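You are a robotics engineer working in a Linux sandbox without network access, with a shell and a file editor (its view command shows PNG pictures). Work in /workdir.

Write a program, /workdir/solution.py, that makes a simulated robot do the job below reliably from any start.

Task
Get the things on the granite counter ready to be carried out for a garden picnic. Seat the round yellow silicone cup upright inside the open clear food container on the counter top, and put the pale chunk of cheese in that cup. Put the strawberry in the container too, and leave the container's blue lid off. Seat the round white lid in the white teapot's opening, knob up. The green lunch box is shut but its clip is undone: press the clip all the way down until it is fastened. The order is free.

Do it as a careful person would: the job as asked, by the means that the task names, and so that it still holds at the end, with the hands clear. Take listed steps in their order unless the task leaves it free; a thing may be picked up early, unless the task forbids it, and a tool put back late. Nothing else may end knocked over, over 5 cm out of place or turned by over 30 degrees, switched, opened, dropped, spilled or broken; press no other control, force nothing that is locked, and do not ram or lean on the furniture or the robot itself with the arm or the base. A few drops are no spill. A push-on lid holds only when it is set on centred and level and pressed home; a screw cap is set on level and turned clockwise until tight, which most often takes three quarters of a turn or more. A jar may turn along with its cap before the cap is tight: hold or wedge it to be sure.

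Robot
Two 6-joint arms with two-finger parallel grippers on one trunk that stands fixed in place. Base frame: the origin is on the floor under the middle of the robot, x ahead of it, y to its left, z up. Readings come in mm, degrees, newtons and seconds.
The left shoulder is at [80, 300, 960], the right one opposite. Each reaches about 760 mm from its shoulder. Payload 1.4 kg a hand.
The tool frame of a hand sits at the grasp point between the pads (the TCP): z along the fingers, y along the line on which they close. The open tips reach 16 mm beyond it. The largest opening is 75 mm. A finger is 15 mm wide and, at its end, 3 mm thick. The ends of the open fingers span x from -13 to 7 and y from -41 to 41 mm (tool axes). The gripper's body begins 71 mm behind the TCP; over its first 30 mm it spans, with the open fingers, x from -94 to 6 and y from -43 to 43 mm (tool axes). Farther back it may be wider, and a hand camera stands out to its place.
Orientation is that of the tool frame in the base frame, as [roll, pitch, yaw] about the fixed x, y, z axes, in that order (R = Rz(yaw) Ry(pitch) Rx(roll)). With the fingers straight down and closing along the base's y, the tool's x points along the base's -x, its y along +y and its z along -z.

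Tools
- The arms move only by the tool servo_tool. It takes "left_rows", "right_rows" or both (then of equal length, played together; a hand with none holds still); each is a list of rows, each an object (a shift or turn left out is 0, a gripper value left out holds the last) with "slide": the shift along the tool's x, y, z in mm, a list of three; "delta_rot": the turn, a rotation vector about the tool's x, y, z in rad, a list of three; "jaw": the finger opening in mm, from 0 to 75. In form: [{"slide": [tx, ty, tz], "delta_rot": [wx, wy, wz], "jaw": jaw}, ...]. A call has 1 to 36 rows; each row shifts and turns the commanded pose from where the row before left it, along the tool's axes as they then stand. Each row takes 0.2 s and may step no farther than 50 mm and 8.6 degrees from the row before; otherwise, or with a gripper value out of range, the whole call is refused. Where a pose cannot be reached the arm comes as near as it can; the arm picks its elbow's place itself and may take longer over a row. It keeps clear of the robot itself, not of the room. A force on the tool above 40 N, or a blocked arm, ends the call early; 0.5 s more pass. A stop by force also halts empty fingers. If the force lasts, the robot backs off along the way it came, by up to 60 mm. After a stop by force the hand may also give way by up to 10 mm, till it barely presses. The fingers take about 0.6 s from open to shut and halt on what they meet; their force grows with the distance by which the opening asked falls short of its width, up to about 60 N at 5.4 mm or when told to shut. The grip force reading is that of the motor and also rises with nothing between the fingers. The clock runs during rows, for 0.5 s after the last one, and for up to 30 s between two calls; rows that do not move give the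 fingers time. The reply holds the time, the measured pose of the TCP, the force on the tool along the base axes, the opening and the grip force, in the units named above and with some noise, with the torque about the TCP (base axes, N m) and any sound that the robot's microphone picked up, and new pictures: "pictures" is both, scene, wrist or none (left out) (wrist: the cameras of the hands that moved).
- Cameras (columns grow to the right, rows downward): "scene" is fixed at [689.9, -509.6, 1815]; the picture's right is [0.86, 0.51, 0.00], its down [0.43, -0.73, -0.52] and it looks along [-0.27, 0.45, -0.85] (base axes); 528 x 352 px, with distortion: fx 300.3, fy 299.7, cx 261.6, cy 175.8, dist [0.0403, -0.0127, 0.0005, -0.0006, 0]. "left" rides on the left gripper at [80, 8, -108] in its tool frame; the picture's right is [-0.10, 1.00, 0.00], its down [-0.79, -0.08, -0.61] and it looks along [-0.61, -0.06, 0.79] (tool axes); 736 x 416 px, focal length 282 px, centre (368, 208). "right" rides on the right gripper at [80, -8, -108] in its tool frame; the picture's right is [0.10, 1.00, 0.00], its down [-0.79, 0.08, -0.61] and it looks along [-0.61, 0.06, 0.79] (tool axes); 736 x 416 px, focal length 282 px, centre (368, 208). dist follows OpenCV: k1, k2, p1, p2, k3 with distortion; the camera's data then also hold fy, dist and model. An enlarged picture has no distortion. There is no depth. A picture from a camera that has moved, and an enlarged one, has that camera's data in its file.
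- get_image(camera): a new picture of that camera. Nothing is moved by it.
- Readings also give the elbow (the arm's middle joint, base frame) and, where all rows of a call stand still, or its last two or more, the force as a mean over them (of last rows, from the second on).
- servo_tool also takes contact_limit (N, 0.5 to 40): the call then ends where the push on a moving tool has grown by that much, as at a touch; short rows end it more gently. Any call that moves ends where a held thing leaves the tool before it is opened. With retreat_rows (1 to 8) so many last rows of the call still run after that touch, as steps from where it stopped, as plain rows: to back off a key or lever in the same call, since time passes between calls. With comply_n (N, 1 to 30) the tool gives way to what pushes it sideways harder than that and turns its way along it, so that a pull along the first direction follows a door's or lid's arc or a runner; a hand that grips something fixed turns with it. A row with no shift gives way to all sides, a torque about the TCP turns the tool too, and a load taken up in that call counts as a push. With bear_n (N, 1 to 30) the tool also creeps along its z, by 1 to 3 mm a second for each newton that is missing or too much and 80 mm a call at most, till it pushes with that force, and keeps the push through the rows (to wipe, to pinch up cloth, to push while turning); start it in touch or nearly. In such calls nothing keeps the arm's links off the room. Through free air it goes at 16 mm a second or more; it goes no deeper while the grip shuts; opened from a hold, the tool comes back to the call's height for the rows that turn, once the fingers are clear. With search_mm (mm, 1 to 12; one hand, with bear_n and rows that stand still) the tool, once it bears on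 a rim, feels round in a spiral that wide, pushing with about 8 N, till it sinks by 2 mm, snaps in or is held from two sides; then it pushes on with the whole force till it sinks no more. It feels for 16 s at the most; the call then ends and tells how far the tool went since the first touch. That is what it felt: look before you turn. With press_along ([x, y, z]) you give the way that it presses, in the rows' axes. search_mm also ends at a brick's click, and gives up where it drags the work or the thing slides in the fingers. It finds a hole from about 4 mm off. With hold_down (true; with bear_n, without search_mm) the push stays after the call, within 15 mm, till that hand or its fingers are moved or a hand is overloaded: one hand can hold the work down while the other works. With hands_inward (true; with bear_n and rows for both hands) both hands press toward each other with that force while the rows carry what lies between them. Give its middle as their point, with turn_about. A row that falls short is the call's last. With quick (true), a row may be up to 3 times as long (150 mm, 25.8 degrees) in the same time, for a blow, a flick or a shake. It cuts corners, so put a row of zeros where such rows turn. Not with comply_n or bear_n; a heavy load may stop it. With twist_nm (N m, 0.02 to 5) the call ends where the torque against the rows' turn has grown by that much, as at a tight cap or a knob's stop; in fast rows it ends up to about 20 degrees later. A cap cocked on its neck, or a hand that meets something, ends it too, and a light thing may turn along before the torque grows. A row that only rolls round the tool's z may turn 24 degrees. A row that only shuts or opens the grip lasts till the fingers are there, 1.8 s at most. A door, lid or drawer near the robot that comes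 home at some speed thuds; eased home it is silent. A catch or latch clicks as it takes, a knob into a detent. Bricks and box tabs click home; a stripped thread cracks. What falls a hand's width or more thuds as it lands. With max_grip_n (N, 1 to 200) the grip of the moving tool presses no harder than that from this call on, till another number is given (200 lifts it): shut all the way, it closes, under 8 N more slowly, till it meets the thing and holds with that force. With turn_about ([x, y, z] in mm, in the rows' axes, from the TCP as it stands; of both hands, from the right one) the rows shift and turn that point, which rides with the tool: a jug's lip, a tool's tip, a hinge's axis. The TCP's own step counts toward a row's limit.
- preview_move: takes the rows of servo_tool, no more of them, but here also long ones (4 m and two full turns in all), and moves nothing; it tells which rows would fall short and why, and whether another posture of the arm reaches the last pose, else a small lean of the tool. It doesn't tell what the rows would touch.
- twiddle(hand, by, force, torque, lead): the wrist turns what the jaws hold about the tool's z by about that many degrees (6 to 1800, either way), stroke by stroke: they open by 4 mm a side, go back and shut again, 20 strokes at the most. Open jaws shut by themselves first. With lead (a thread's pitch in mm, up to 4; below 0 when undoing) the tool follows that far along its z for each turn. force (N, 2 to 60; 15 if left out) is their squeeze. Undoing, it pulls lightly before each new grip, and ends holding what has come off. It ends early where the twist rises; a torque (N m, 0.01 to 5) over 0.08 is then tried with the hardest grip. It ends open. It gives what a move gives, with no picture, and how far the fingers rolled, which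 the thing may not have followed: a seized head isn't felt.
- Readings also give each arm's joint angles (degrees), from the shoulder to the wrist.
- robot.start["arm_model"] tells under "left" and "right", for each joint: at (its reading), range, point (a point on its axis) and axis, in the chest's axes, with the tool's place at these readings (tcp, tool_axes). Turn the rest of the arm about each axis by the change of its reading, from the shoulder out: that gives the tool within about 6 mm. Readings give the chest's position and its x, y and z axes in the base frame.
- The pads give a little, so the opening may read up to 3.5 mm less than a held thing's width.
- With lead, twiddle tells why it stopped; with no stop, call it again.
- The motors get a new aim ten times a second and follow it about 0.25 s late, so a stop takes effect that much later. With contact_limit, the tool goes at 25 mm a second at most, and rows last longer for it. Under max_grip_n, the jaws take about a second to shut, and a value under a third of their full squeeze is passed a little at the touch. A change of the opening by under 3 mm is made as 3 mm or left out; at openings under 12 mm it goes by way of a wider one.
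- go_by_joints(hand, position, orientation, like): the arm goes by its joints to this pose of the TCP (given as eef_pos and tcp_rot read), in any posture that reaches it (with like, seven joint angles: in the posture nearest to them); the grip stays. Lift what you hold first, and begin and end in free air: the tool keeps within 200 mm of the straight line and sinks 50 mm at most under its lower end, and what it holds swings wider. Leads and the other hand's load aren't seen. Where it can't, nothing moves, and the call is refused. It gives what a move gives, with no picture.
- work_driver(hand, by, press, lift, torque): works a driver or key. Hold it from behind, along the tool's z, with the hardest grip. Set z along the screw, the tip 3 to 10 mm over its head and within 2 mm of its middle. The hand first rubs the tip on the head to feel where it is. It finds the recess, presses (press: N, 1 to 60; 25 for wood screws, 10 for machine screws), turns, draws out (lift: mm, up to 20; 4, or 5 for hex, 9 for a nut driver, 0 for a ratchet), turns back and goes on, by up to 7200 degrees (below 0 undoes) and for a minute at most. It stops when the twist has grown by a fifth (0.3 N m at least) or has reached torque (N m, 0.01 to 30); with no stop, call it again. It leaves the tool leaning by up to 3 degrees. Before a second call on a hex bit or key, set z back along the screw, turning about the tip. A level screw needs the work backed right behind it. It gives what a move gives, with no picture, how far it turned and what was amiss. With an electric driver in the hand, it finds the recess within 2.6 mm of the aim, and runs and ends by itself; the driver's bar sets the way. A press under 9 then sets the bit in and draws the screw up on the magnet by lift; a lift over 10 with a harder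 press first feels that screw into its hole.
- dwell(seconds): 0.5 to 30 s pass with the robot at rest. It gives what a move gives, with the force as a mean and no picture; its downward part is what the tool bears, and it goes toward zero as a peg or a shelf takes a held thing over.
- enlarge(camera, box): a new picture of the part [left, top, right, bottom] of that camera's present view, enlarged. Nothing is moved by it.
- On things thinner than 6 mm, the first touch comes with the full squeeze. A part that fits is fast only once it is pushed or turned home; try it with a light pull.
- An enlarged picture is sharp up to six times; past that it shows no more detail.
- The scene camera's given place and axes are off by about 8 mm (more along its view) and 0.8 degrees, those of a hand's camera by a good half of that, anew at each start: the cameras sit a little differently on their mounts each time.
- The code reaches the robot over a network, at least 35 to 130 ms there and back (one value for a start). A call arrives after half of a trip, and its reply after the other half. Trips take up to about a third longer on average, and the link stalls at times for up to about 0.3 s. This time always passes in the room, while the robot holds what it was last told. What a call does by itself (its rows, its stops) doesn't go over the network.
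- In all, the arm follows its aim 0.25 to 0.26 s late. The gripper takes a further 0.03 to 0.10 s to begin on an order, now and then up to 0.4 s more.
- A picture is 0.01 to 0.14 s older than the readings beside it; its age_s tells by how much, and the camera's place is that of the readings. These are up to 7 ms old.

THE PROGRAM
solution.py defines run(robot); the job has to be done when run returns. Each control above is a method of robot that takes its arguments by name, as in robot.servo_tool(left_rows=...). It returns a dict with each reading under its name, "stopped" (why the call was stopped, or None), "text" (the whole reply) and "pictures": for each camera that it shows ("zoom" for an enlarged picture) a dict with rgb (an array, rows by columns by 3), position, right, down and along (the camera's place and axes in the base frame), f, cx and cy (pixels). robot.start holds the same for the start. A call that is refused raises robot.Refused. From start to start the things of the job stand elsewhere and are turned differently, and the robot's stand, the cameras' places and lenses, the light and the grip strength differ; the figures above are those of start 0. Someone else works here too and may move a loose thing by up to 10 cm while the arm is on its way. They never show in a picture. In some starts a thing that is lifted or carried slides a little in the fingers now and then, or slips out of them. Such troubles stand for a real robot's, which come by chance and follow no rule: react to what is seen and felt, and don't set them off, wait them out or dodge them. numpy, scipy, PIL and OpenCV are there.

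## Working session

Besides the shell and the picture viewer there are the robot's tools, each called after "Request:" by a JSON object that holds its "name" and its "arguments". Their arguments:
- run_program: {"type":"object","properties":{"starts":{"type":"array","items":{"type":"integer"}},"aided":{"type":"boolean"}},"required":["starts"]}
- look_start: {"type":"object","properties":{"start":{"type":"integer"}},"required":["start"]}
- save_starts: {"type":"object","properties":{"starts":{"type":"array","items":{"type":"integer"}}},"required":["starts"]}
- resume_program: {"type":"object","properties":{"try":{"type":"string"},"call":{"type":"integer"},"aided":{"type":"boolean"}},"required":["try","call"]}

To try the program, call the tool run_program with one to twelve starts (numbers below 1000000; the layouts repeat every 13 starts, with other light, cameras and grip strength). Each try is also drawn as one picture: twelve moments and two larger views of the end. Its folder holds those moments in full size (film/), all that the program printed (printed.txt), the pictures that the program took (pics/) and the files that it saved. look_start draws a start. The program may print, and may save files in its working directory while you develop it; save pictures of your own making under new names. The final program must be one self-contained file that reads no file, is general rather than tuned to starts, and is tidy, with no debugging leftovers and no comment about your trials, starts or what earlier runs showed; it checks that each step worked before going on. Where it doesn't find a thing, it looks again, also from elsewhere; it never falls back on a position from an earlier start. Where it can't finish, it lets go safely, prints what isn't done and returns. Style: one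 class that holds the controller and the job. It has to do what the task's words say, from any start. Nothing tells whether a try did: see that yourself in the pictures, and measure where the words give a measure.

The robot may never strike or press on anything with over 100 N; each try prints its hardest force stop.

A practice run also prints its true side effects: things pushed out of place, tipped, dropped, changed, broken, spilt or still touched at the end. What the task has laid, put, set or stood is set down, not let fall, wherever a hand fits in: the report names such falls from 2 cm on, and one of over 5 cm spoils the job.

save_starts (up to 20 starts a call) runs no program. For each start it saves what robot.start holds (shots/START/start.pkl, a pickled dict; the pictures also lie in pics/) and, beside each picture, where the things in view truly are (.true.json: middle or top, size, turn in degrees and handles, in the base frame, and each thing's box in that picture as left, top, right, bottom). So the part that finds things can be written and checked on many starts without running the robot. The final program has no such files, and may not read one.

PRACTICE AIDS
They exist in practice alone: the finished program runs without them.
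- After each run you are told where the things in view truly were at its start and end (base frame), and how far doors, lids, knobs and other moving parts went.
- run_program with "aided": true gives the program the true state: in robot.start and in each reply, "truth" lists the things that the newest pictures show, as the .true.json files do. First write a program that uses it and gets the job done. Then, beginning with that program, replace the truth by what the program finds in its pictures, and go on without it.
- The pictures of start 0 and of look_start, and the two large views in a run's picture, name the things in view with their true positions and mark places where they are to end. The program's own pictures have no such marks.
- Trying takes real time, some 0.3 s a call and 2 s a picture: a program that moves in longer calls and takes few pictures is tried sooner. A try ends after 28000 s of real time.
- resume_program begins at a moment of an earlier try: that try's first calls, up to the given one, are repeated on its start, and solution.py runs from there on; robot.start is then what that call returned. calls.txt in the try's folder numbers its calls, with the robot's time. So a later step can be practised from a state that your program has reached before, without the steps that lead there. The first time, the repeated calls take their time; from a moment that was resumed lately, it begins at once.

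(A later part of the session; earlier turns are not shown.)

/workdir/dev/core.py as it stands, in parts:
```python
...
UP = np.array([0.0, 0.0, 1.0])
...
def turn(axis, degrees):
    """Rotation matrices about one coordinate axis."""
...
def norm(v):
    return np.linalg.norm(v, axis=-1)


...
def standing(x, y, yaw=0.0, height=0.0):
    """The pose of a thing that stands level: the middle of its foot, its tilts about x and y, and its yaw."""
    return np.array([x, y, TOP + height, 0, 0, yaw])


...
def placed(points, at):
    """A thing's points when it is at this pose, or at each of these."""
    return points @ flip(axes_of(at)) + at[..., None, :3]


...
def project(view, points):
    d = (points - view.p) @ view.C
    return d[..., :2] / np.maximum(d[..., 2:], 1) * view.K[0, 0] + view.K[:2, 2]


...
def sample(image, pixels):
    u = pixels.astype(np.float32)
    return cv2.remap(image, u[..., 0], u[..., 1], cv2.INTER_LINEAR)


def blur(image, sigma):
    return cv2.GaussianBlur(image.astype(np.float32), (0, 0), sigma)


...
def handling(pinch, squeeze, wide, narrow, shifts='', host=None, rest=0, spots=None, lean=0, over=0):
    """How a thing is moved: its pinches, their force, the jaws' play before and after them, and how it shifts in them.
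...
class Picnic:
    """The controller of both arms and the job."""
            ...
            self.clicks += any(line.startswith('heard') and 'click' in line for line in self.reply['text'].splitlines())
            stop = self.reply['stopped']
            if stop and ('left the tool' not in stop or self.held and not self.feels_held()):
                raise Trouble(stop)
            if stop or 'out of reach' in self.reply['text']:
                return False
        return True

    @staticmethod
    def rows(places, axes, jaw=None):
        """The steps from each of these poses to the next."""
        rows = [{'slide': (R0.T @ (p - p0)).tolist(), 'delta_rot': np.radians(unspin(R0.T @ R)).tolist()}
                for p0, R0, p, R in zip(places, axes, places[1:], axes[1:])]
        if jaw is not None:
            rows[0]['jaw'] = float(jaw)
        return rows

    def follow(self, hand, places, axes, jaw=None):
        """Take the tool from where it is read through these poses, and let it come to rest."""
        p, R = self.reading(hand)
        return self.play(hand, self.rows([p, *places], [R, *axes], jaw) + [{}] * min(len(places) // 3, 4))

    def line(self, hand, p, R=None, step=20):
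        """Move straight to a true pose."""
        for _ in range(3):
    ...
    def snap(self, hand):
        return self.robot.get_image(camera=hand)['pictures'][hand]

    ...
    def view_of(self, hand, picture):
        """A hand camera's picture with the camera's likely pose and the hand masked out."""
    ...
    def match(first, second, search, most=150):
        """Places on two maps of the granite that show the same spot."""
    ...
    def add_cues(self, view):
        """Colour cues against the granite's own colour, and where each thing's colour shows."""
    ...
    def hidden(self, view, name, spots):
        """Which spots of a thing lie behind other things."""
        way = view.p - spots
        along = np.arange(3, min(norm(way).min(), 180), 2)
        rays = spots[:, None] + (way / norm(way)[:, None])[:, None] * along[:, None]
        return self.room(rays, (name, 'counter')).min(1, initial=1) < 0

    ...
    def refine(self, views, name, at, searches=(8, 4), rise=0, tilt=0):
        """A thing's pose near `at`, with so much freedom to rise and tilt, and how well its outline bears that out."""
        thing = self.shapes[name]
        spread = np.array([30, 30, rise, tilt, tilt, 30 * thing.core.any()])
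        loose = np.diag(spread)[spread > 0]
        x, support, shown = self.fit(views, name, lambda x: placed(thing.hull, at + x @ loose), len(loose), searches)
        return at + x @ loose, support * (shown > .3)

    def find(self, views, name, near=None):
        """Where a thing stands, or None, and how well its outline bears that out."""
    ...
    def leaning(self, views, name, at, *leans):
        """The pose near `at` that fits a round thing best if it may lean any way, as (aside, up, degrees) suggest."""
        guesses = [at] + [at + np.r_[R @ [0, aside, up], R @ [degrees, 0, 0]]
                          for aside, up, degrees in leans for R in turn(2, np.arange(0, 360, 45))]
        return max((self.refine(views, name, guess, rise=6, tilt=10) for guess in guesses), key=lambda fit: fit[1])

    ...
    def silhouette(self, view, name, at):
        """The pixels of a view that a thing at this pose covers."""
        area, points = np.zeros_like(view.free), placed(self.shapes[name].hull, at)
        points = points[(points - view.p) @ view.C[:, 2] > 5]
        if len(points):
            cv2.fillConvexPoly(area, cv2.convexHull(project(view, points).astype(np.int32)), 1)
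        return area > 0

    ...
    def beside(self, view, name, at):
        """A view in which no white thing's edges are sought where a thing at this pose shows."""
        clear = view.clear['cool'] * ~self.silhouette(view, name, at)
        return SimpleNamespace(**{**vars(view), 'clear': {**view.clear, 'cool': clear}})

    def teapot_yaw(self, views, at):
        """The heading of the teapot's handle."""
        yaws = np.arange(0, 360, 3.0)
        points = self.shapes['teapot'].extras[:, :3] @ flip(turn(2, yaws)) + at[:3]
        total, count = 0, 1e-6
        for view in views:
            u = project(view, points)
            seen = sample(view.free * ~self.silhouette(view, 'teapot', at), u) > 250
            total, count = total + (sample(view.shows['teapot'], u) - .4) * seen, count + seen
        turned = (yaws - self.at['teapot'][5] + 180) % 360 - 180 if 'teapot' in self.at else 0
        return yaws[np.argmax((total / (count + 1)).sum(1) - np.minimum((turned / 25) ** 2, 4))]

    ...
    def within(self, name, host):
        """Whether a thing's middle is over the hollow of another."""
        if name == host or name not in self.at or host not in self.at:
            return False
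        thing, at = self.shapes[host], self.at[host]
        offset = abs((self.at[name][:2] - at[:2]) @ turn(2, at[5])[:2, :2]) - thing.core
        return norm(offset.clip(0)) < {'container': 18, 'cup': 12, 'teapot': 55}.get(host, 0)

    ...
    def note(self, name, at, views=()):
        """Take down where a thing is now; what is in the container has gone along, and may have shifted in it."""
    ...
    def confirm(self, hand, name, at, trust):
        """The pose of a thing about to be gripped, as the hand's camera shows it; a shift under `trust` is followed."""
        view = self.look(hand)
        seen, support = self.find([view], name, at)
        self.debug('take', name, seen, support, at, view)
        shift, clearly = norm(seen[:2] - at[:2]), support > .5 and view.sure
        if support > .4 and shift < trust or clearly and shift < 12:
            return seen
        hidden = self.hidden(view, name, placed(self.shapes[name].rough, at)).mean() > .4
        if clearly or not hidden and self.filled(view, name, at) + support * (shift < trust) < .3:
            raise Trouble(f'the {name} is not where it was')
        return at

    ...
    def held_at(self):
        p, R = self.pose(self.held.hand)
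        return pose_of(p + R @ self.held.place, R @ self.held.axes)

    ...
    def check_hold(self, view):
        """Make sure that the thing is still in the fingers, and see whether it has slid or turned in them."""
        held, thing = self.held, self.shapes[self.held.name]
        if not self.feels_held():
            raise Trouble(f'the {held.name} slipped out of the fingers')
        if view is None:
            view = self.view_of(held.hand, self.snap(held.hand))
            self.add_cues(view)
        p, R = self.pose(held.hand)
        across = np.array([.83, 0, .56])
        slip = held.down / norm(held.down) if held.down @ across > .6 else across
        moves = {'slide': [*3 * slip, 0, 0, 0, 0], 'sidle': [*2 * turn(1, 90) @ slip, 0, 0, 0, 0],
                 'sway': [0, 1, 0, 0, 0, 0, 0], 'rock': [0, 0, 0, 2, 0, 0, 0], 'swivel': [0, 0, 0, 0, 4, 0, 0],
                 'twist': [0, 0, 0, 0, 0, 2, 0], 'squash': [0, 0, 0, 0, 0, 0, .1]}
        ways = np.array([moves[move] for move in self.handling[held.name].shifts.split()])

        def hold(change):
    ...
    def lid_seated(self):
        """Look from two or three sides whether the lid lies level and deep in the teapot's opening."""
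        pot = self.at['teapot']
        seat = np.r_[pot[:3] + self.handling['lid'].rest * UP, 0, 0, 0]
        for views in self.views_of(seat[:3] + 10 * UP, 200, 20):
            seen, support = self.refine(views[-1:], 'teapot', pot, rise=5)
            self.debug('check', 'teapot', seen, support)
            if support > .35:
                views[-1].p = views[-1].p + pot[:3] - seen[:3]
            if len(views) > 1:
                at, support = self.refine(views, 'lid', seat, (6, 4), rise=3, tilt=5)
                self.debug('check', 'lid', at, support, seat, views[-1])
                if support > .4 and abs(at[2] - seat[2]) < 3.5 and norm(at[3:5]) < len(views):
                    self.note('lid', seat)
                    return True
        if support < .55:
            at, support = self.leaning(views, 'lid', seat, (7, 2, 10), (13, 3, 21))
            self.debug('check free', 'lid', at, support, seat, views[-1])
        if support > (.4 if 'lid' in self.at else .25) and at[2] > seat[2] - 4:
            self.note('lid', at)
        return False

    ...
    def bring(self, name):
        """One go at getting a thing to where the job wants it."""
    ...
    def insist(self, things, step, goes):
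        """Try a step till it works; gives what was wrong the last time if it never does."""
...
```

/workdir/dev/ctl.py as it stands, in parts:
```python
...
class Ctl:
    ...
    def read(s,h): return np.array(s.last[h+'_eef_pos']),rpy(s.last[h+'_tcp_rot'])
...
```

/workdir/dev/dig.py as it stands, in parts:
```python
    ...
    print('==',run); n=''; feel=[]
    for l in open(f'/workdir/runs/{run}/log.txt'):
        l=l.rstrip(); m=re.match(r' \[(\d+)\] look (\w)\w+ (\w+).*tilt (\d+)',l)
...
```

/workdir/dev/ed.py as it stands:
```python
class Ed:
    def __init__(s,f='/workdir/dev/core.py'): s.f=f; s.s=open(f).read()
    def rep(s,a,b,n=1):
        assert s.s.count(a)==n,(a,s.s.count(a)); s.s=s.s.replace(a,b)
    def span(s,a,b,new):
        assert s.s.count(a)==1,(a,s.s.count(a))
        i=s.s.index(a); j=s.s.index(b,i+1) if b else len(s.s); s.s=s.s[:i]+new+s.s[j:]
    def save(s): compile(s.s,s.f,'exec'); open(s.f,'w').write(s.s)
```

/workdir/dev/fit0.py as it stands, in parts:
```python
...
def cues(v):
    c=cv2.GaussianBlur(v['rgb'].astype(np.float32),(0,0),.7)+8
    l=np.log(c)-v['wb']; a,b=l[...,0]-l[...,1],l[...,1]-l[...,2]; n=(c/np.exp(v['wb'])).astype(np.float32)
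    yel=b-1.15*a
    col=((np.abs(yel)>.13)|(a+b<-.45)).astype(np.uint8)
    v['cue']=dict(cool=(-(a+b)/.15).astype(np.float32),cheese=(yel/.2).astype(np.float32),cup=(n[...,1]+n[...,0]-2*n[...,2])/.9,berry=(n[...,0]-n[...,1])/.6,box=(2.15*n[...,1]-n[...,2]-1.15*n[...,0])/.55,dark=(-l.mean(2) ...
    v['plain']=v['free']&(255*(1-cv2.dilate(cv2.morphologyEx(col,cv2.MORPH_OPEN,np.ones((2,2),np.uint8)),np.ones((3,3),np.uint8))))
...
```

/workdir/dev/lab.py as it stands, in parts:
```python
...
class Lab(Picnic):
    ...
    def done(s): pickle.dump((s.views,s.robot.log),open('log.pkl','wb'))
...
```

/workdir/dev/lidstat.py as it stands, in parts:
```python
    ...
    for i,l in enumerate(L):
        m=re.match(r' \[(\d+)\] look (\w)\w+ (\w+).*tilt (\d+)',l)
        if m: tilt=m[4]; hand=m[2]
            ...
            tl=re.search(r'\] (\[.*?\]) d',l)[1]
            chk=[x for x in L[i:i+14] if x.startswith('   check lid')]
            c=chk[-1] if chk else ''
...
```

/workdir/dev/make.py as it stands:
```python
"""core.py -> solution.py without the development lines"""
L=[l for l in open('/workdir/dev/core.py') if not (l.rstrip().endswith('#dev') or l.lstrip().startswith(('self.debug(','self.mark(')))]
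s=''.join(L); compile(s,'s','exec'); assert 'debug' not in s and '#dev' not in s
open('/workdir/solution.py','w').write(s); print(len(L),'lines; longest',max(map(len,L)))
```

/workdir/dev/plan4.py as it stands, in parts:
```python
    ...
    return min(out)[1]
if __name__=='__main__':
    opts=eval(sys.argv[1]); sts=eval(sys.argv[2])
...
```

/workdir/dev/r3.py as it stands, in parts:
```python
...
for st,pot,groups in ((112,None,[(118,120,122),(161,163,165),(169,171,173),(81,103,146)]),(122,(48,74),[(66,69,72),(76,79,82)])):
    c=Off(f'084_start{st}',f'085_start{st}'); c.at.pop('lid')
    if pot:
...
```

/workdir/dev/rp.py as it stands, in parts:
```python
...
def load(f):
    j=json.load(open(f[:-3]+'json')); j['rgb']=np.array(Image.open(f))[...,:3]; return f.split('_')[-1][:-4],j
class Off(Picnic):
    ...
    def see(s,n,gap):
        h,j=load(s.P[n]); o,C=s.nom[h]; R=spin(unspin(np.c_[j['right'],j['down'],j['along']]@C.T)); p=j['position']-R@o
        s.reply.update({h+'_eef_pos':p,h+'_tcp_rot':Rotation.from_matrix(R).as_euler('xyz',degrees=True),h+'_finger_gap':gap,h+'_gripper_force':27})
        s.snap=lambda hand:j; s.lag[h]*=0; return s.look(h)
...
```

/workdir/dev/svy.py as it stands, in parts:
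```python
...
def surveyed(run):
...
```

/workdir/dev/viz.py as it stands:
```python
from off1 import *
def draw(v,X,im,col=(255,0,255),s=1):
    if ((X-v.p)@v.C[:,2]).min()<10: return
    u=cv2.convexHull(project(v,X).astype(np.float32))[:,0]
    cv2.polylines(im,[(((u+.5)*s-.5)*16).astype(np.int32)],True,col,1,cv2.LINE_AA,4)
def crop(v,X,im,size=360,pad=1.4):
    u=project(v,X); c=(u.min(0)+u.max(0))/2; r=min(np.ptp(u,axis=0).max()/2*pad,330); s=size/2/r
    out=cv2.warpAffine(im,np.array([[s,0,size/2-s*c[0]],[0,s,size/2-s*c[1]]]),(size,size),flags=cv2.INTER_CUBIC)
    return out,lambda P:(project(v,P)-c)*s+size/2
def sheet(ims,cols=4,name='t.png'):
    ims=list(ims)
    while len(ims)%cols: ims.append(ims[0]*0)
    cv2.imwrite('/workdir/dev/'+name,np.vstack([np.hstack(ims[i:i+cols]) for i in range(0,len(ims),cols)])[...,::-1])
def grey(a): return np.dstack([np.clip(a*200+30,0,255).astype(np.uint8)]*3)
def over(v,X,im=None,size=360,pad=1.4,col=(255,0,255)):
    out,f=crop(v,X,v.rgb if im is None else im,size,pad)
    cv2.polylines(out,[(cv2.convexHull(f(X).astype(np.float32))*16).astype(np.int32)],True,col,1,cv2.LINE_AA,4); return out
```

```bash
cd /workdir/dev; cat > knob.py <<'E'
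from viz import *
import re,sys,glob,pickle
np.set_printoptions(suppress=True,precision=1,linewidth=190)
def groups(run):
    L=open(f'/workdir/runs/{run}/log.txt').read().split('\n'); out=[]; g=[]; n=0; T=''
    for l in L:
        m=re.match(r' \[(\d+)\] look',l)
        if m: n=int(m[1]); continue
        if l.startswith('   check teapot'): g.append(n)
        elif l.startswith('   check lid'): T=l.split('TRUE')[-1] if 'TRUE' in l else ''
        elif g and not l.startswith(('   check',' [')): out.append((g,re.sub(' +',' ',T))); g=[]
    return out
def views(V,g):
    vs=[SimpleNamespace(**[d for d in V if d['n']==n][0]) for n in g]
    c=Picnic(SimpleNamespace(start={})); c.white={v.hand:v.white for v in vs}; c.at={k:a.copy() for k,a in vs[0].at.items()}; c.edge=360; c.debug=lambda *a:0
    for v in vs: c.add_cues(v)
    return c,vs
if __name__=='__main__':
  for f in sorted(glob.glob('/workdir/runs/*/log.pkl')):
    run=f.split('/')[-2]
    if not any(run.startswith(a) for a in sys.argv[1:]): continue
    V=pickle.load(open(f,'rb'))[0]
    for g,T in groups(run):
        c,vs=views(V,g); pot=c.at['teapot']; seat=np.r_[pot[:3]+109*UP,0,0,0]
        for v in vs:
            seen,s=c.refine([v],'teapot',pot,rise=5)
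            if s>.35: v.p=v.p+pot[:3]-seen[:3]
        at,s=c.refine(vs,'lid',seat,(6,4),rise=3,tilt=5)
        if s<.55: at,s=c.leaning(vs,'lid',seat,(7,2,10),(13,3,21))
        K=placed(np.array([[0,0,35.],[4,0,35],[-4,0,35],[0,4,35],[0,-4,35]]),at)
        ring=lambda v:project(v,K[:1])+ (turn(2,np.arange(0,360,30))[:,:2,0])*15*v.K[0,0]/norm(K[0]-v.p)
        print(run[:3]+run[9:],g[0],(at-seat)[:5],round(s,2),'knob',*[f"{sample(v.shows['teapot'],project(v,K)[None]).mean():.2f}/{sample(v.cues['cool'],project(v,K)[None]).mean()-np.percentile(sample(v.cues['cool'],ring(v)[None]),30):.1f}" for v in vs],'|',T[-16:])
E
python3 knob.py 086 078 057_start42 057_start43 061_start5
python3 - <<'E'
import sys; sys.path.insert(0,'/workdir/dev')
from knob import *
V=pickle.load(open('/workdir/runs/086_start112/log.pkl','rb'))[0]; c,(v,)=views(V,[167]); a=c.silhouette(v,'lid',c.at['lid'])&(v.free>0)
print({k:round(float(v.shows[k][a].mean()),2) for k in('lid','teapot','container')}, np.percentile(v.cues['cool'][a],(10,50,90)))
sheet([over(v,placed(THINGS['lid'].hull,c.at['lid']),size=400,pad=2),over(v,placed(THINGS['lid'].hull,c.at['lid']),grey(v.cues['cool']/2+.3),size=400,pad=2)],2)
E
```

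```text
05742 73 [ 5.6  0.2  1.1  0.4 -9.6] 0.59 knob 1.00/1.8 0.91/0.6 0.90/3.9 | 9. 1044.] 22.0 8
05742 81 [ 5.1  0.1  1.7  1.3 -7.8] 0.48 knob 1.00/1.6 1.00/0.8 0.64/0.3 | 9. 1044.] 22.0 8
05742 121 [ 2.1 -2.   0.1 -0.1  0.1] 0.6 knob 1.00/1.6 0.94/1.8 | 3. 1043.] 21.0 0
05743 64 [  6.5   1.3   1.5   1.7 -10.9] 0.68 knob 1.00/1.8 1.00/3.6 0.89/0.2 |  1044.] -58.0 10
05743 72 [  6.8   1.6   1.5   2.4 -10.3] 0.75 knob 1.00/1.6 0.93/0.7 1.00/3.4 |  1044.] -58.0 10
05743 110 [  7.3   0.    1.7  -0.3 -11.9] 0.66 knob 1.00/1.8 1.00/3.5 0.82/0.3 |  1044.] -58.0 11
05743 118 [  7.4   0.4   1.5   0.5 -11.9] 0.72 knob 1.00/1.6 0.91/0.7 0.99/3.4 |  1044.] -58.0 11
05743 157 [ 4.5  2.3  1.3  2.4 -7.4] 0.68 knob 1.00/1.7 1.00/3.6 0.89/0.4 | . 1044.] -58.0 7
05743 165 [ 4.4  2.3  1.3  3.2 -7.2] 0.7 knob 1.00/1.6 0.91/0.7 1.00/3.3 | . 1044.] -58.0 7
05743 203 [-1.7  1.2 -0.   0.3  0.1] 0.58 knob 1.00/2.2 0.92/0.8 | . 1043.] -50.0 0
06153 72 [ 1.9  0.  -0.3  0.6 -0.7] 0.63 knob 1.00/1.5 0.68/6.0 | . 1043.] -10.0 0
06154 65 [ 0.4  0.1 -0.3  0.9 -1.1] 0.63 knob 1.00/1.9 1.00/4.5 | . 1043.] 131.0 0
06155 64 [ 2.1 -1.3 -0.4  0.5 -0.5] 0.71 knob 0.95/1.5 0.84/0.3 | 1. 1043.] 14.0 0
06156 64 [ 3.   0.2 -0.1 -0.2 -0.6] 0.71 knob 1.00/1.5 1.00/4.5 | . 1043.] -70.0 0
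06157 61 [ 2.6  0.3 -0.6  0.3 -0.4] 0.62 knob 1.00/2.3 0.74/0.3 |  1043.] -163.0 0
06158 68 [-0.9  2.4 -0.1 -0.4  0.8] 0.56 knob 0.00/3.0 0.78/0.7 | 6. 1043.] -6.0 0
06159 64 [ 1.5  0.4 -0.4  0.3 -0.6] 0.65 knob 0.60/1.7 1.00/0.8 |  1043.] -179.0 0
07879 58 [ 2.6 -0.2 -0.   0.1 -0.4] 0.75 knob 0.56/2.4 0.99/1.1 | . 1043.] -11.0 0
07880 67 [-3.1 -0.1 -0.2  0.6 -0.6] 0.67 knob 1.00/1.7 1.00/3.4 | . 1043.] 131.0 0
07881 74 [ 3.1  0.3 -0.3  0.9  0.7] 0.77 knob 1.00/1.9 1.00/1.1 | 38. 1043.] 1.0 0
07882 61 [-0.5  3.2 -0.  -0.3  0. ] 0.71 knob 1.00/1.9 1.00/4.5 | . 1043.] -70.0 0
07883 69 [ 2.2  1.  -0.3  0.7 -0.2] 0.72 knob 0.20/2.1 0.12/0.3 |  1043.] -160.0 0
07884 66 [-2.1  1.  -0.1  1.2 -1.2] 0.68 knob 1.00/2.4 1.00/1.1 | 6. 1043.] -3.0 0
07885 96 [ 2.3  2.7 -0.3  0.5  0. ] 0.56 knob 0.99/2.1 1.00/0.6 |  1043.] -167.0 0
07886 66 [-2.  -1.3 -0.1 -0.4 -1.3] 0.62 knob 1.00/2.5 1.00/1.0 |  1043.] -162.0 0
07887 62 [ 2.  -0.8 -0.3  1.   0.1] 0.76 knob 1.00/1.6 0.81/0.6 | 9. 1043.] 73.0 0
07888 65 [ 2.   0.5 -0.7 -0.2 -1.3] 0.64 knob 1.00/1.5 0.97/2.2 | . 1043.] -85.0 0
07889 62 [ 2.2  0.9  0.1 -0.3  0.5] 0.54 knob 1.00/2.3 0.74/0.6 | 66. 1043.] 2.0 0
07890 58 [ 2.8  0.7 -0.1 -0.2 -1.1] 0.45 knob 1.00/2.2 0.64/1.0 | 9. 1043.] 98.0 0
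086112 34 [10.9 -2.2 -7.6  8.4  4.2] 0.5 knob 0.63/-0.0 0.70/0.0 0.00/0.1 | . 934.] -173.0 0
086112 79 [ 2.8  0.3  0.   0.6 -0.1] 0.76 knob 0.18/2.5 1.00/1.2 |  1043.] -172.0 0
086112 117 [ 2.   0.2 -0.1  0.7 -0.6] 0.77 knob 0.78/2.4 1.00/1.2 |  1043.] -173.0 0
086112 156 [-8.7 -3.2  1.3 -6.3 13.1] 0.63 knob 0.17/2.5 1.00/1.1 0.60/5.8 | 1044.] -163.0 14
08640 34 [ 2.5 -4.5 -7.2 11.8  1.4] 0.78 knob 1.00/0.1 0.13/0.1 0.18/0.1 | 83. 934.] -9.0 0
08640 67 [-1.6  0.1 -0.4  0.9 -0.4] 0.53 knob 1.00/1.3 1.00/1.8 | 9. 1043.] -9.0 0
08640 102 [ 2.6  0.3 -0.2  1.2  0.1] 0.6 knob 1.00/1.3 1.00/1.8 | . 1043.] -12.0 0
08640 132 [-2.6  0.5 -0.5 -0.2 -0.2] 0.57 knob 1.00/1.3 1.00/1.6 | . 1043.] -11.0 0
08640 165 [ 0.8  3.  -0.2  0.8 -0.2] 0.62 knob 1.00/1.4 1.00/1.8 | . 1043.] -12.0 0
08643 34 [ 0.1  2.6 -6.3 -0.3 -5.1] 0.5 knob 0.00/-0.1 0.00/-0.2 0.00/-0.3 | 5. 934.] -55.0 0
08643 67 [-2.6  0.4 -0.2 -0.2  0.1] 0.57 knob 1.00/2.0 0.82/0.6 | . 1043.] -69.0 0
08643 102 [-0.9  0.  -0.1 -0.1 -0.2] 0.61 knob 1.00/2.1 0.81/0.5 | . 1043.] -75.0 0
08643 142 [-1.9  0.6 -0.2  0.4 -0.4] 0.58 knob 1.00/2.1 0.88/0.6 | . 1043.] -79.0 0
08643 177 [-0.4  1.9 -0.3  1.1 -1.1] 0.64 knob 1.00/2.0 0.95/0.8 | . 1043.] -82.0 0
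{'lid': 0.02, 'teapot': 0.08, 'container': 0.14} [2.8 3.5 3.8]
```

```bash
cd /workdir/dev; cat > e31.py <<'E'
from ed import Ed
e=Ed()
e.rep('''            view = self.view_of(held.hand, self.snap(held.hand))
            self.add_cues(view)
''','''            return
''')
e.rep('''        hidden = self.hidden(view, name, placed(self.shapes[name].rough, at)).mean() > .4
''','''        hidden = self.within(name, 'teapot') or self.hidden(view, name, placed(self.shapes[name].rough, at)).mean() > .4
''')
e.rep('''                if support > .4 and abs(at[2] - seat[2]) < 3.5 and norm(at[3:5]) < len(views):
''','''                level = abs(at[2] - seat[2]) < 3.5 and norm(at[3:5]) < len(views)
                if support > .4 and level and self.shows_knob(views, at):
''')
e.rep('''        if support > (.4 if 'lid' in self.at else .25) and at[2] > seat[2] - 4:
''','''        if support > .25 and at[2] > seat[2] - 4 and self.shows_knob(views, at):
''')
e.rep('''    def teapot_yaw(self''','''    @staticmethod
    def shows_knob(views, at):
        """Whether the knob of a lid at this pose stands out from its background in some view."""
        knob, ring = placed(35 * UP, at), 15 * turn(2, np.arange(0, 360, 30))[:, :, 0]
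        cool = [sample(blur(view.cues['cool'], 2), project(view, np.vstack([knob, knob + ring @ view.C.T]))[None])[0]
                for view in views]
        return any(white - np.percentile(around, 30) > .7 for white, *around in cool)

    def teapot_yaw(self''')
e.save()
E
python3 e31.py; awk 'length>120' core.py
cat > knob2.py <<'E'
from knob import *
for f in sorted(glob.glob('/workdir/runs/*/log.pkl')):
    run=f.split('/')[-2]
    if not any(run.startswith(a) for a in sys.argv[1:]): continue
    V=pickle.load(open(f,'rb'))[0]; out=[]
    for g,T in groups(run):
        c,vs=views(V,g); c.views_of=lambda *a:(vs[:i+1] for i in range(len(vs))); c.at.pop('lid',0)
        ok=c.lid_seated(); out.append(('seated' if ok else 'ajar' if 'lid' in c.at else 'none')+':'+T.split()[-3]+T.split()[-1])
    print(run,*out)
E
python3 knob2.py 086 085 078 072 057_start42 057_start43 &
cat > hold2.py <<'E'
from knob import *
E=[]
for f in sorted(glob.glob('/workdir/runs/*/log.pkl')):
    run=f.split('/')[-2]
    if not any(run.startswith(a) for a in sys.argv[1:]): continue
    V=pickle.load(open(f,'rb'))[0]; off=None; n=None; P=lambda s:np.array(s.split(),float)
    for l in open(f[:-3]+'txt'):
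        m=re.match(r' \[(\d+)\] look',l)
        if m: n=int(m[1])
        m=re.match(r'   take lid \[(.*?)\].*TRUE \[(.*?)\]',l)
        if m and off is None: off=P(m[1])-P(m[2])
        m=re.match(r'   in hand lid .*TRUE \[(.*?)\]',l)
        if m and n:
            c,(v,)=views(V,[n]); n=None; c.feels_held=lambda:True; c.pose=lambda h:v.poses[h]; r=[]
            import io,contextlib
            for w in (v,c.beside(v,'teapot',c.at['teapot'])):
                c.held=SimpleNamespace(**v.held); c.held.support=0
                with contextlib.redirect_stdout(io.StringIO()): c.check_hold(w)
                r+=[norm(placed(20*UP,c.held_at())[0]-P(m[1])-off),c.held.support]
            E.append(r)
            if abs(r[0]-r[2])>2.5: print(run,v.n,np.round(r,2).tolist())
E=np.array(E); print(len(E),'plain',np.percentile(E[:,0],(50,90,97,100)),'masked',np.percentile(E[:,2],(50,90,97,100)))
E
timeout 500 python3 hold2.py 085 086 078 072 057_start43 > hold2.txt; wait; cat hold2.txt
```

```text
                import traceback; isinstance(trouble, Trouble) or traceback.print_exc(file=__import__('sys').stdout)  #dev
057_start42 ajar:1044.]8 ajar:1044.]8 ajar:1043.]0
057_start43 ajar:1044.]10 ajar:1044.]10 ajar:1044.]11 ajar:1044.]11 ajar:1044.]7 ajar:1044.]7 seated:1043.]0
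072_start66 ajar:1043.]0
072_start67 none:1043.]0
072_start68 seated:1043.]0
072_start69 ajar:1043.]0
072_start70 seated:1043.]0
072_start71 seated:1043.]0
072_start72 none:1043.]0
072_start73 ajar:1043.]0
072_start74 seated:1043.]0
072_start75 seated:1043.]0
072_start76 seated:1043.]0
072_start78 ajar:1043.]0
078_start79 ajar:1043.]0
078_start80 seated:1043.]0
078_start81 ajar:1043.]0
078_start82 seated:1043.]0
078_start83 ajar:1043.]0
078_start84 ajar:1043.]0
078_start85 ajar:1043.]0
078_start86 ajar:1043.]0
078_start87 ajar:1043.]0
078_start88 seated:1043.]0
078_start89 seated:1043.]0
078_start90 ajar:1043.]0
085_start112 seated:1043.]0
085_start122 seated:1043.]0
086_start112 none:934.]0 seated:1043.]0 seated:1043.]0 ajar:1044.]14
086_start40 none:934.]0 seated:1043.]0 ajar:1043.]0 seated:1043.]0 seated:1043.]0
086_start43 none:934.]0 seated:1043.]0 seated:1043.]0 seated:1043.]0 seated:1043.]0
057_start43 44 [2.56, 0.49, 6.46, 0.71]
072_start68 71 [23.79, 0.46, 21.22, 0.46]
072_start73 64 [2.81, 0.67, 5.58, 0.73]
078_start83 43 [7.01, 0.48, 2.1, 0.66]
085_start122 43 [15.46, 0.51, 0.95, 0.0]
085_start122 45 [2.97, 0.78, 12.95, 0.6]
111 plain [ 2.8  5.3  8.2 23.8] masked [ 2.7  5.6  8.2 21.2]
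```

```bash
cd /workdir/dev; cat > knob3.py <<'E'
from knob import *
for run in ('078_start79','072_start67','078_start84'):
    V=pickle.load(open(f'/workdir/runs/{run}/log.pkl','rb'))[0]
    for pop in (0,1):
        g,T=groups(run)[0]; c,vs=views(V,g); c.views_of=lambda *a:(vs[:i+1] for i in range(len(vs)))
        c.debug=lambda tag,name,at,s,*a:print('   ',tag,name,(at-c.at['teapot'])[:5],round(s,2))
        if pop: c.at.pop('lid')
        print(run,pop,c.lid_seated())
E
python3 knob3.py; grep -n "def lid_seated" -A26 core.py
```

```text
    check teapot [ 0.9 -0.5 -1.   0.   0. ] 0.57
    check teapot [ 0.7 -1.2 -0.9  0.   0. ] 0.76
    check lid [  2.6  -0.2 109.    0.1  -0.4] 0.75
078_start79 0 True
    check teapot [-2.3 -3.1  3.3  0.   0. ] 0.54
    check teapot [ 0.6 -1.2 -0.6  0.   0. ] 0.58
    check lid [ -0.3   2.5 107.1  -3.7   3.9] 0.58
078_start79 1 False
    check teapot [ 2.   0.3 -1.3  0.   0. ] 0.57
    check teapot [ 1.   1.1 -0.7  0.   0. ] 0.48
    check lid [  0.8  -1.9 108.8   1.6  -3.6] 0.58
    check teapot [ 1.6 -0.6 -1.2  0.   0. ] 0.73
    check lid [  2.1  -1.2 108.9   0.9  -1.5] 0.64
072_start67 0 True
    check teapot [-2.   3.4  3.6  0.   0. ] 0.43
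    check teapot [-0.4 -6.   6.4  0.   0. ] 0.39
    check lid [  0.8  -1.5 104.4  -3.4   3. ] 0.52
    check teapot [ 1.5 -0.4 -1.   0.   0. ] 0.55
    check lid [  0.3  -4.7 104.6   0.3   2.3] 0.48
    check free lid [  2.   -1.6 104.5  -3.7   4.5] 0.5
072_start67 1 False
    check teapot [ 1.   0.2 -0.6  0.   0. ] 0.93
    check teapot [ 0.3 -0.  -0.2  0.   0. ] 0.61
    check lid [ -2.1   1.  108.9   1.2  -1.2] 0.68
078_start84 0 True
    check teapot [ 0.9  0.2 -0.6  0.   0. ] 0.71
    check teapot [-0.6  2.4  2.3  0.   0. ] 0.55
    check lid [ -3.7   1.  108.2   2.6   0.3] 0.69
078_start84 1 False
1546:    def lid_seated(self):
1547-        """Look from two or three sides whether the lid lies level and deep in the teapot's opening."""
1548-        pot = self.at['teapot']
1549-        seat = np.r_[pot[:3] + self.handling['lid'].rest * UP, 0, 0, 0]
1550-        for views in self.views_of(seat[:3] + 10 * UP, 200, 20):
1551-            seen, support = self.refine(views[-1:], 'teapot', pot, rise=5)
1552-            self.debug('check', 'teapot', seen, support)
1553-            if support > .35:
1554-                views[-1].p = views[-1].p + pot[:3] - seen[:3]
1555-            if len(views) > 1:
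1556-                at, support = self.refine(views, 'lid', seat, (6, 4), rise=3, tilt=5)
1557-                self.debug('check', 'lid', at, support, seat, views[-1])
1558-                level = abs(at[2] - seat[2]) < 3.5 and norm(at[3:5]) < len(views)
1559-                if support > .4 and level and self.shows_knob(views, at):
1560-                    self.note('lid', seat)
1561-                    return True
1562-        if support < .55:
1563-            at, support = self.leaning(views, 'lid', seat, (7, 2, 10), (13, 3, 21))
1564-            self.debug('check free', 'lid', at, support, seat, views[-1])
1565-        if support > .25 and at[2] > seat[2] - 4 and self.shows_knob(views, at):
1566-            self.note('lid', at)
1567-        return False
1568-
1569-    def draw_container_near(self):
1570-        """Where the container stands too far off to reach into, slide it nearer."""
1571-        at = self.at['container'].copy()
1572-
```

```bash
cd /workdir/dev; cat > e32.py <<'E'
from ed import Ed
e=Ed()
e.rep('''        seat = np.r_[pot[:3] + self.handling['lid'].rest * UP, 0, 0, 0]
''','''        self.at['lid'] = seat = np.r_[pot[:3] + self.handling['lid'].rest * UP, 0, 0, 0]
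''')
e.save()
E
python3 e32.py; python3 knob2.py 086 085 078 072 057_start42 057_start43
python3 - <<'E'
import sys; sys.path.insert(0,'/workdir/dev')
from rp import *
for st,groups in ((112,[(118,120,122),(161,163,165),(169,171,173),(81,103,146)]),(122,[(66,69,72),(76,79,82)])):
    c=Off(f'084_start{st}',f'085_start{st}'); c.at.pop('lid')
    if st==122:
        v=c.see(48,12); at,s=c.find([v],'teapot',c.at['teapot']); c.note('teapot',at,[v])
    for g in groups:
        def vo(*a):
            vs=[]
            for n in g: vs.append(c.see(n,33 if 'right' in c.P[n] else 12)); yield vs
        c.views_of=vo; c.doubted.add('lid'); ok=c.lid_seated(); print(st,g,ok,'lid' not in c.doubted,(c.at['lid']-c.at['teapot'])[:5])
E
cd /workdir; cat > solution.py <<'E'
import sys
sys.path.insert(0,'/workdir/dev')
from lab import *
def run(robot):
    out=sys.stdout; sys.stdout=open('log.txt','w',buffering=1)
    c=Lab(robot,'/workdir/runs/085_start122/surveyed.pkl'); t=time.process_time(); c.robot.n=70
    try:
        c.at['teapot']=standing(607.3,-211.2,273); c.at['lid']=standing(607.3,-211.2,0,109); c.doubted|={'lid','teapot'}
        print('WHY',c.insist(('lid','teapot'), lambda: c.bring('lid'), 3))
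    except BaseException:
        import traceback; traceback.print_exc(file=sys.stdout); raise
    finally:
        c.done(); print('END calls',c.robot.n,'cpu',int(time.process_time()-t)); sys.stdout.close(); sys.stdout=out
        print(''.join(l for l in open('log.txt') if l.startswith(('TROUBLE','Not','END','WHY','OPEN')))[:600])
E
```

```text
057_start42 ajar:1044.]8 ajar:1044.]8 seated:1043.]0
057_start43 ajar:1044.]10 ajar:1044.]10 ajar:1044.]11 ajar:1044.]11 ajar:1044.]7 ajar:1044.]7 seated:1043.]0
072_start66 seated:1043.]0
072_start67 seated:1043.]0
072_start68 seated:1043.]0
072_start69 seated:1043.]0
072_start70 seated:1043.]0
072_start71 seated:1043.]0
072_start72 seated:1043.]0
072_start73 seated:1043.]0
072_start74 seated:1043.]0
072_start75 seated:1043.]0
072_start76 seated:1043.]0
072_start78 seated:1043.]0
078_start79 seated:1043.]0
078_start80 seated:1043.]0
078_start81 seated:1043.]0
078_start82 seated:1043.]0
078_start83 seated:1043.]0
078_start84 seated:1043.]0
078_start85 seated:1043.]0
078_start86 seated:1043.]0
078_start87 seated:1043.]0
078_start88 seated:1043.]0
078_start89 seated:1043.]0
078_start90 ajar:1043.]0
085_start112 seated:1043.]0
085_start122 seated:1043.]0
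086_start112 ajar:934.]0 seated:1043.]0 seated:1043.]0 ajar:1044.]14
086_start40 ajar:934.]0 seated:1043.]0 seated:1043.]0 seated:1043.]0 seated:1043.]0
086_start43 ajar:934.]0 seated:1043.]0 seated:1043.]0 seated:1043.]0 seated:1043.]0
112 (118, 120, 122) False True [  4.9  -1.3 110.    0.7  -4.3]
112 (161, 163, 165) False True [  7.5  -0.7 110.8  -0.2 -12.8]
112 (169, 171, 173) False True [  6.4  -0.5 111.7   0.4 -11.7]
112 (81, 103, 146) False False [  0.   0. 109.   0.   0.]
122 (66, 69, 72) False True [ 13.6   2.4 112.5   3.1 -21.8]
122 (76, 79, 82) False True [ 13.6   2.3 112.4   2.8 -22. ]
```

Request:
{"name": "resume_program", "arguments": {"try": "084_start122", "call": 70, "aided": true}}

```text
start 122: the program ran to its end; ended at 266 s after 41 calls; force stops 0; side effects: none; picture: runs/087_start122/film.png
truly, at the start (base frame, mm): muffin cup middle [650.0, 190.0, 930.0], turned 46.0 degrees; food container middle [616.0, 47.0, 943.0], turned -161.0 degrees; parmesan chunk middle [454.0, 131.0, 927.0], turned -176.0 degrees; strawberry middle [453.0, 232.0, 928.0], turned -64.0 degrees; teapot lid middle [507.0, -127.0, 934.0], turned -154.0 degrees; teapot middle [650.0, -166.0, 973.0], turned -90.0 degrees; lunch box clip middle [539.0, 370.0, 976.0], turned to 90.0 degrees (shut 0.0, open 90.0); dishwasher start button middle [426.0, -325.0, 835.0], slid to -0.0 (shut 0.0, open 3.0); lunch box middle [626.0, 370.0, 936.0], turned -90.0 degrees; lunch box lid middle [627.0, 372.0, 982.0], turned to -0.0 degrees (shut 0.0, open 105.0); narrow cabinet drawer middle [631.0, 387.0, 775.0], slid to 0.0 (shut 0.0, open 400.0)
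truly, at the end (base frame, mm): muffin cup middle [650.0, 190.0, 930.0], turned 46.0 degrees; food container middle [616.0, 47.0, 943.0], turned -161.0 degrees; parmesan chunk middle [454.0, 131.0, 927.0], turned -176.0 degrees; strawberry middle [453.0, 232.0, 928.0], turned -64.0 degrees; teapot lid middle [608.0, -207.0, 1043.0], turned -159.0 degrees; teapot middle [609.0, -205.0, 973.0], turned -89.0 degrees; lunch box clip middle [539.0, 370.0, 976.0], turned to 90.0 degrees (shut 0.0, open 90.0); dishwasher start button middle [426.0, -325.0, 835.0], slid to -0.0 (shut 0.0, open 3.0); lid middle [770.0, 60.0, 919.0], turned -90.0 degrees
truly, parts that move: lunch box clip turns from 0 (shut) to 90 (open) degrees: 90 at the start, 90 to 90 on the way, 90 at the end; dishwasher start button slides from 0 (shut) to 3 (open) mm: -0 at the start, -0 to -0 on the way, -0 at the end; lunch box lid turns from 0 (shut) to 105 (open) degrees: -0 at the start, -0 to -0 on the way, -0 at the end; narrow cabinet drawer slides from 0 (shut) to 400 (open) mm: 0 at the start, 0 to 0 on the way, 0 at the end; garbage disposal switch turns from -24 (shut) to 24 (open) degrees: -24 at the start, -24 to -24 on the way, -24 at the end
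WHY None
END calls 111 cpu 9
```

```bash
cd /workdir; sed 's/  */ /g' runs/087*/log.txt | cut -c1-170
```

```text
 [72] look right 199 moved [-0.1 0.3 -1.3] at [ 552.2 -290. 1047. ] tilt 48
 locate teapot [ 607.4 -211.2 972.9] [ 0. 0. 273.] d [ 0.1 -0. 0. ] sup 0.83 TRUE [ 609. -205. 973.] -89.0 0
 [74] look right 212 moved [-0.4 -0.2 -0.5] at [ 576.3 -265.2 1074.4] tilt 60
 check teapot [ 607.8 -210.8 972.4] [ 0. 0. 273.] d [ 0.4 0.4 -0.5] sup 0.59 TRUE [ 609. -205. 973.] -89.0 0
 [76] look right 236 moved [-0.3 2.6 0.2] at [ 560.9 -172.9 1094.9] tilt 53
 check teapot [ 607.7 -211.6 972.8] [ 0. 0. 273.] d [ 0.3 -0.4 -0.1] sup 0.78 TRUE [ 609. -205. 973.] -89.0 0
 check lid [ 615.1 -212. 1044.1] [ 3.2 -9.4 0. ] d [10.9 0.3 1.4] sup 0.23 fill 0.80 TRUE [ 616. -207. 1045.] -159.0 21
 [79] look left 121 moved [ 0.1 1.4 -3.5] at [ 575.5 -133.5 1070.7] tilt 66
 check teapot [ 607.4 -211.4 973.4] [ 0. 0. 273.] d [-0. -0.1 0.5] sup 0.65 TRUE [ 609. -205. 973.] -89.0 0
 check lid [ 617.4 -213.7 1043.8] [3.8 0.6 0. ] d [ 9.8 -1.1 0.9] sup 0.19 fill 0.36 TRUE [ 616. -207. 1045.] -159.0 21
 check free lid [ 614. -210.2 1045. ] [ 4. -21.5 0. ] d [13.9 2.4 3.4] sup 0.52 fill 0.44 TRUE [ 616. -207. 1045.] -159.0 21
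lid namespace(risk=np.float64(0.7100849667095683), hand='right', pinch=np.int64(20), yaw=np.float64(10.0), goal=array([ 607.4, -211.2, 1024.5, -0. , 0. , 8.5]))
 [82] look right 216 moved [ 0.7 -0.8 -0.1] at [ 533.4 -226.7 1137.7] tilt 42
 take lid [ 612.5 -210.9 1045. ] [ 4. -21.5 10. ] d [-1.5 -0.6 0. ] sup 0.86 fill 0.75 TRUE [ 616. -207. 1045.] -159.0 21
 shut lid gap 18.8 27.9 TRUE [ 616. -207. 1045.] -159.0 21
 [91] look right 217 moved [ 0.3 -0.3 0.1] at [ 516.7 -228.7 1172.7] tilt 46
 hold [ 0.7 0.1 4.5 0. 2.2 -0.7 0. ]
 in hand lid [ 522.9 -227.4 1144.2] [-1.4 6. 10.4] d [ 1.3 0. -3.4] sup 0.82 fill 0.81 gap 18.8 27.5 TRUE [ 523. -225. 1145.] -160.0 5
 put risk 0.21042263607928588 [ 0. 0. 110.5]
 [93] look right 175 moved [-0. 0.1 -0.3] at [ 540.3 -222.4 1110.8] tilt 41
 hold [ 0.2 -0.5 -0.3 -0.4 0.6 -0.1 0. ]
 in hand lid [ 543.8 -221.7 1081.8] [-1.9 11.5 8.2] d [0. 0. 0.] sup 0.58 fill 0.88 gap 18.8 27.8 TRUE [ 544. -219. 1083.] -162.0 10
 host teapot [ 608.1 -211.4 972.9] [ 0. 0. 273.] d [ 0.7 -0.1 0. ] sup 0.50 fill 1.00 gap 18.8 27.8 TRUE [ 609. -205. 973.] -89.0 0
 [96] look right 161 moved [-0.4 0. -0.5] at [ 591.9 -212.8 1094.8] tilt 55
 hold [ 0.5 -0.4 -0.1 -0.2 -0.8 0. 0. ]
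 in hand lid [ 602.3 -210.8 1067.6] [ 0.6 -2.5 8.4] d [0. 0. 0.] sup 0.76 fill 0.85 gap 18.8 27.5 TRUE [ 602. -209. 1068.] -162.0 4
 host teapot [ 743.5 -102.1 972.9] [ 0. 0. 273.] d [136. 109.2 0. ] sup 0.01 fill 0.59 gap 18.8 27.5 TRUE [ 609. -205. 973.] -89.0 0
 [99] look right 118 moved [ 0.2 -0.5 0.7] at [ 596.3 -213.1 1083.2] tilt 54
 hold [ 0.4 -0.3 -0.3 -0.5 -0.8 -0.2 0. ]
 in hand lid [ 606.1 -211.6 1055.6] [ 0.4 -2.1 8.8] d [ 0.1 -0.2 -0.1] sup 0.81 fill 0.81 gap 18.8 28.2 TRUE [ 606. -209. 1057.] -162.0 3
 host teapot [ 739.9 -113.6 972.9] [ 0. 0. 273.] d [132.5 97.7 0. ] sup 0.00 fill 0.68 gap 18.8 28.2 TRUE [ 609. -205. 973.] -89.0 0
 sunk 3.8108418302177824
 down lid [ 609.5 -212.5 1040.7] [ 0.1 -1.9 8.2] d [ 2.8 -1.2 -3.8] sup 0.00 gap 18.5 26.3 TRUE [ 608. -207. 1043.] -159.0 1
 [108] look right 146 moved [0.2 0.4 0. ] at [ 551.6 -211.8 1099. ] tilt 51
 check teapot [ 608. -211.3 972. ] [ 0. 0. 273.] d [ 0.5 -0.1 -0.9] sup 0.00 TRUE [ 609. -205. 973.] -89.0 0
 [111] look left 117 moved [-0.6 -0.3 -0.3] at [ 556.9 -146.4 1075.1] tilt 66
 check teapot [ 607.6 -211.9 972.7] [ 0. 0. 273.] d [ 0.1 -0.6 -0.2] sup 0.58 TRUE [ 609. -205. 973.] -89.0 0
 check lid [ 605.7 -210.5 1042.7] [ 0.5 -0.3 0. ] d [-1.7 0.9 -0.3] sup 0.65 fill 0.67 TRUE [ 608. -207. 1043.] -159.0 0
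WHY None
END calls 111 cpu 9
```

```bash
cd /workdir; cp dev/core.py dev/core_v17.py; python3 dev/make.py; cp solution.py dev/solution_v17.py; python3 -c "import ast;ast.parse(open('solution.py').read())"; wc -l solution.py; grep -n "debug\|#dev\|self.mark\|print(\|open(\|truth" solution.py; awk 'length>120' solution.py | wc -l; python3 -m pyflakes solution.py 2>/dev/null
```

```text
1704 lines; longest 121
1704 solution.py
1687:            print(f'Nothing is done: {why}.')
1700:                print(f'Not done: {what} ({why}).')
0
```

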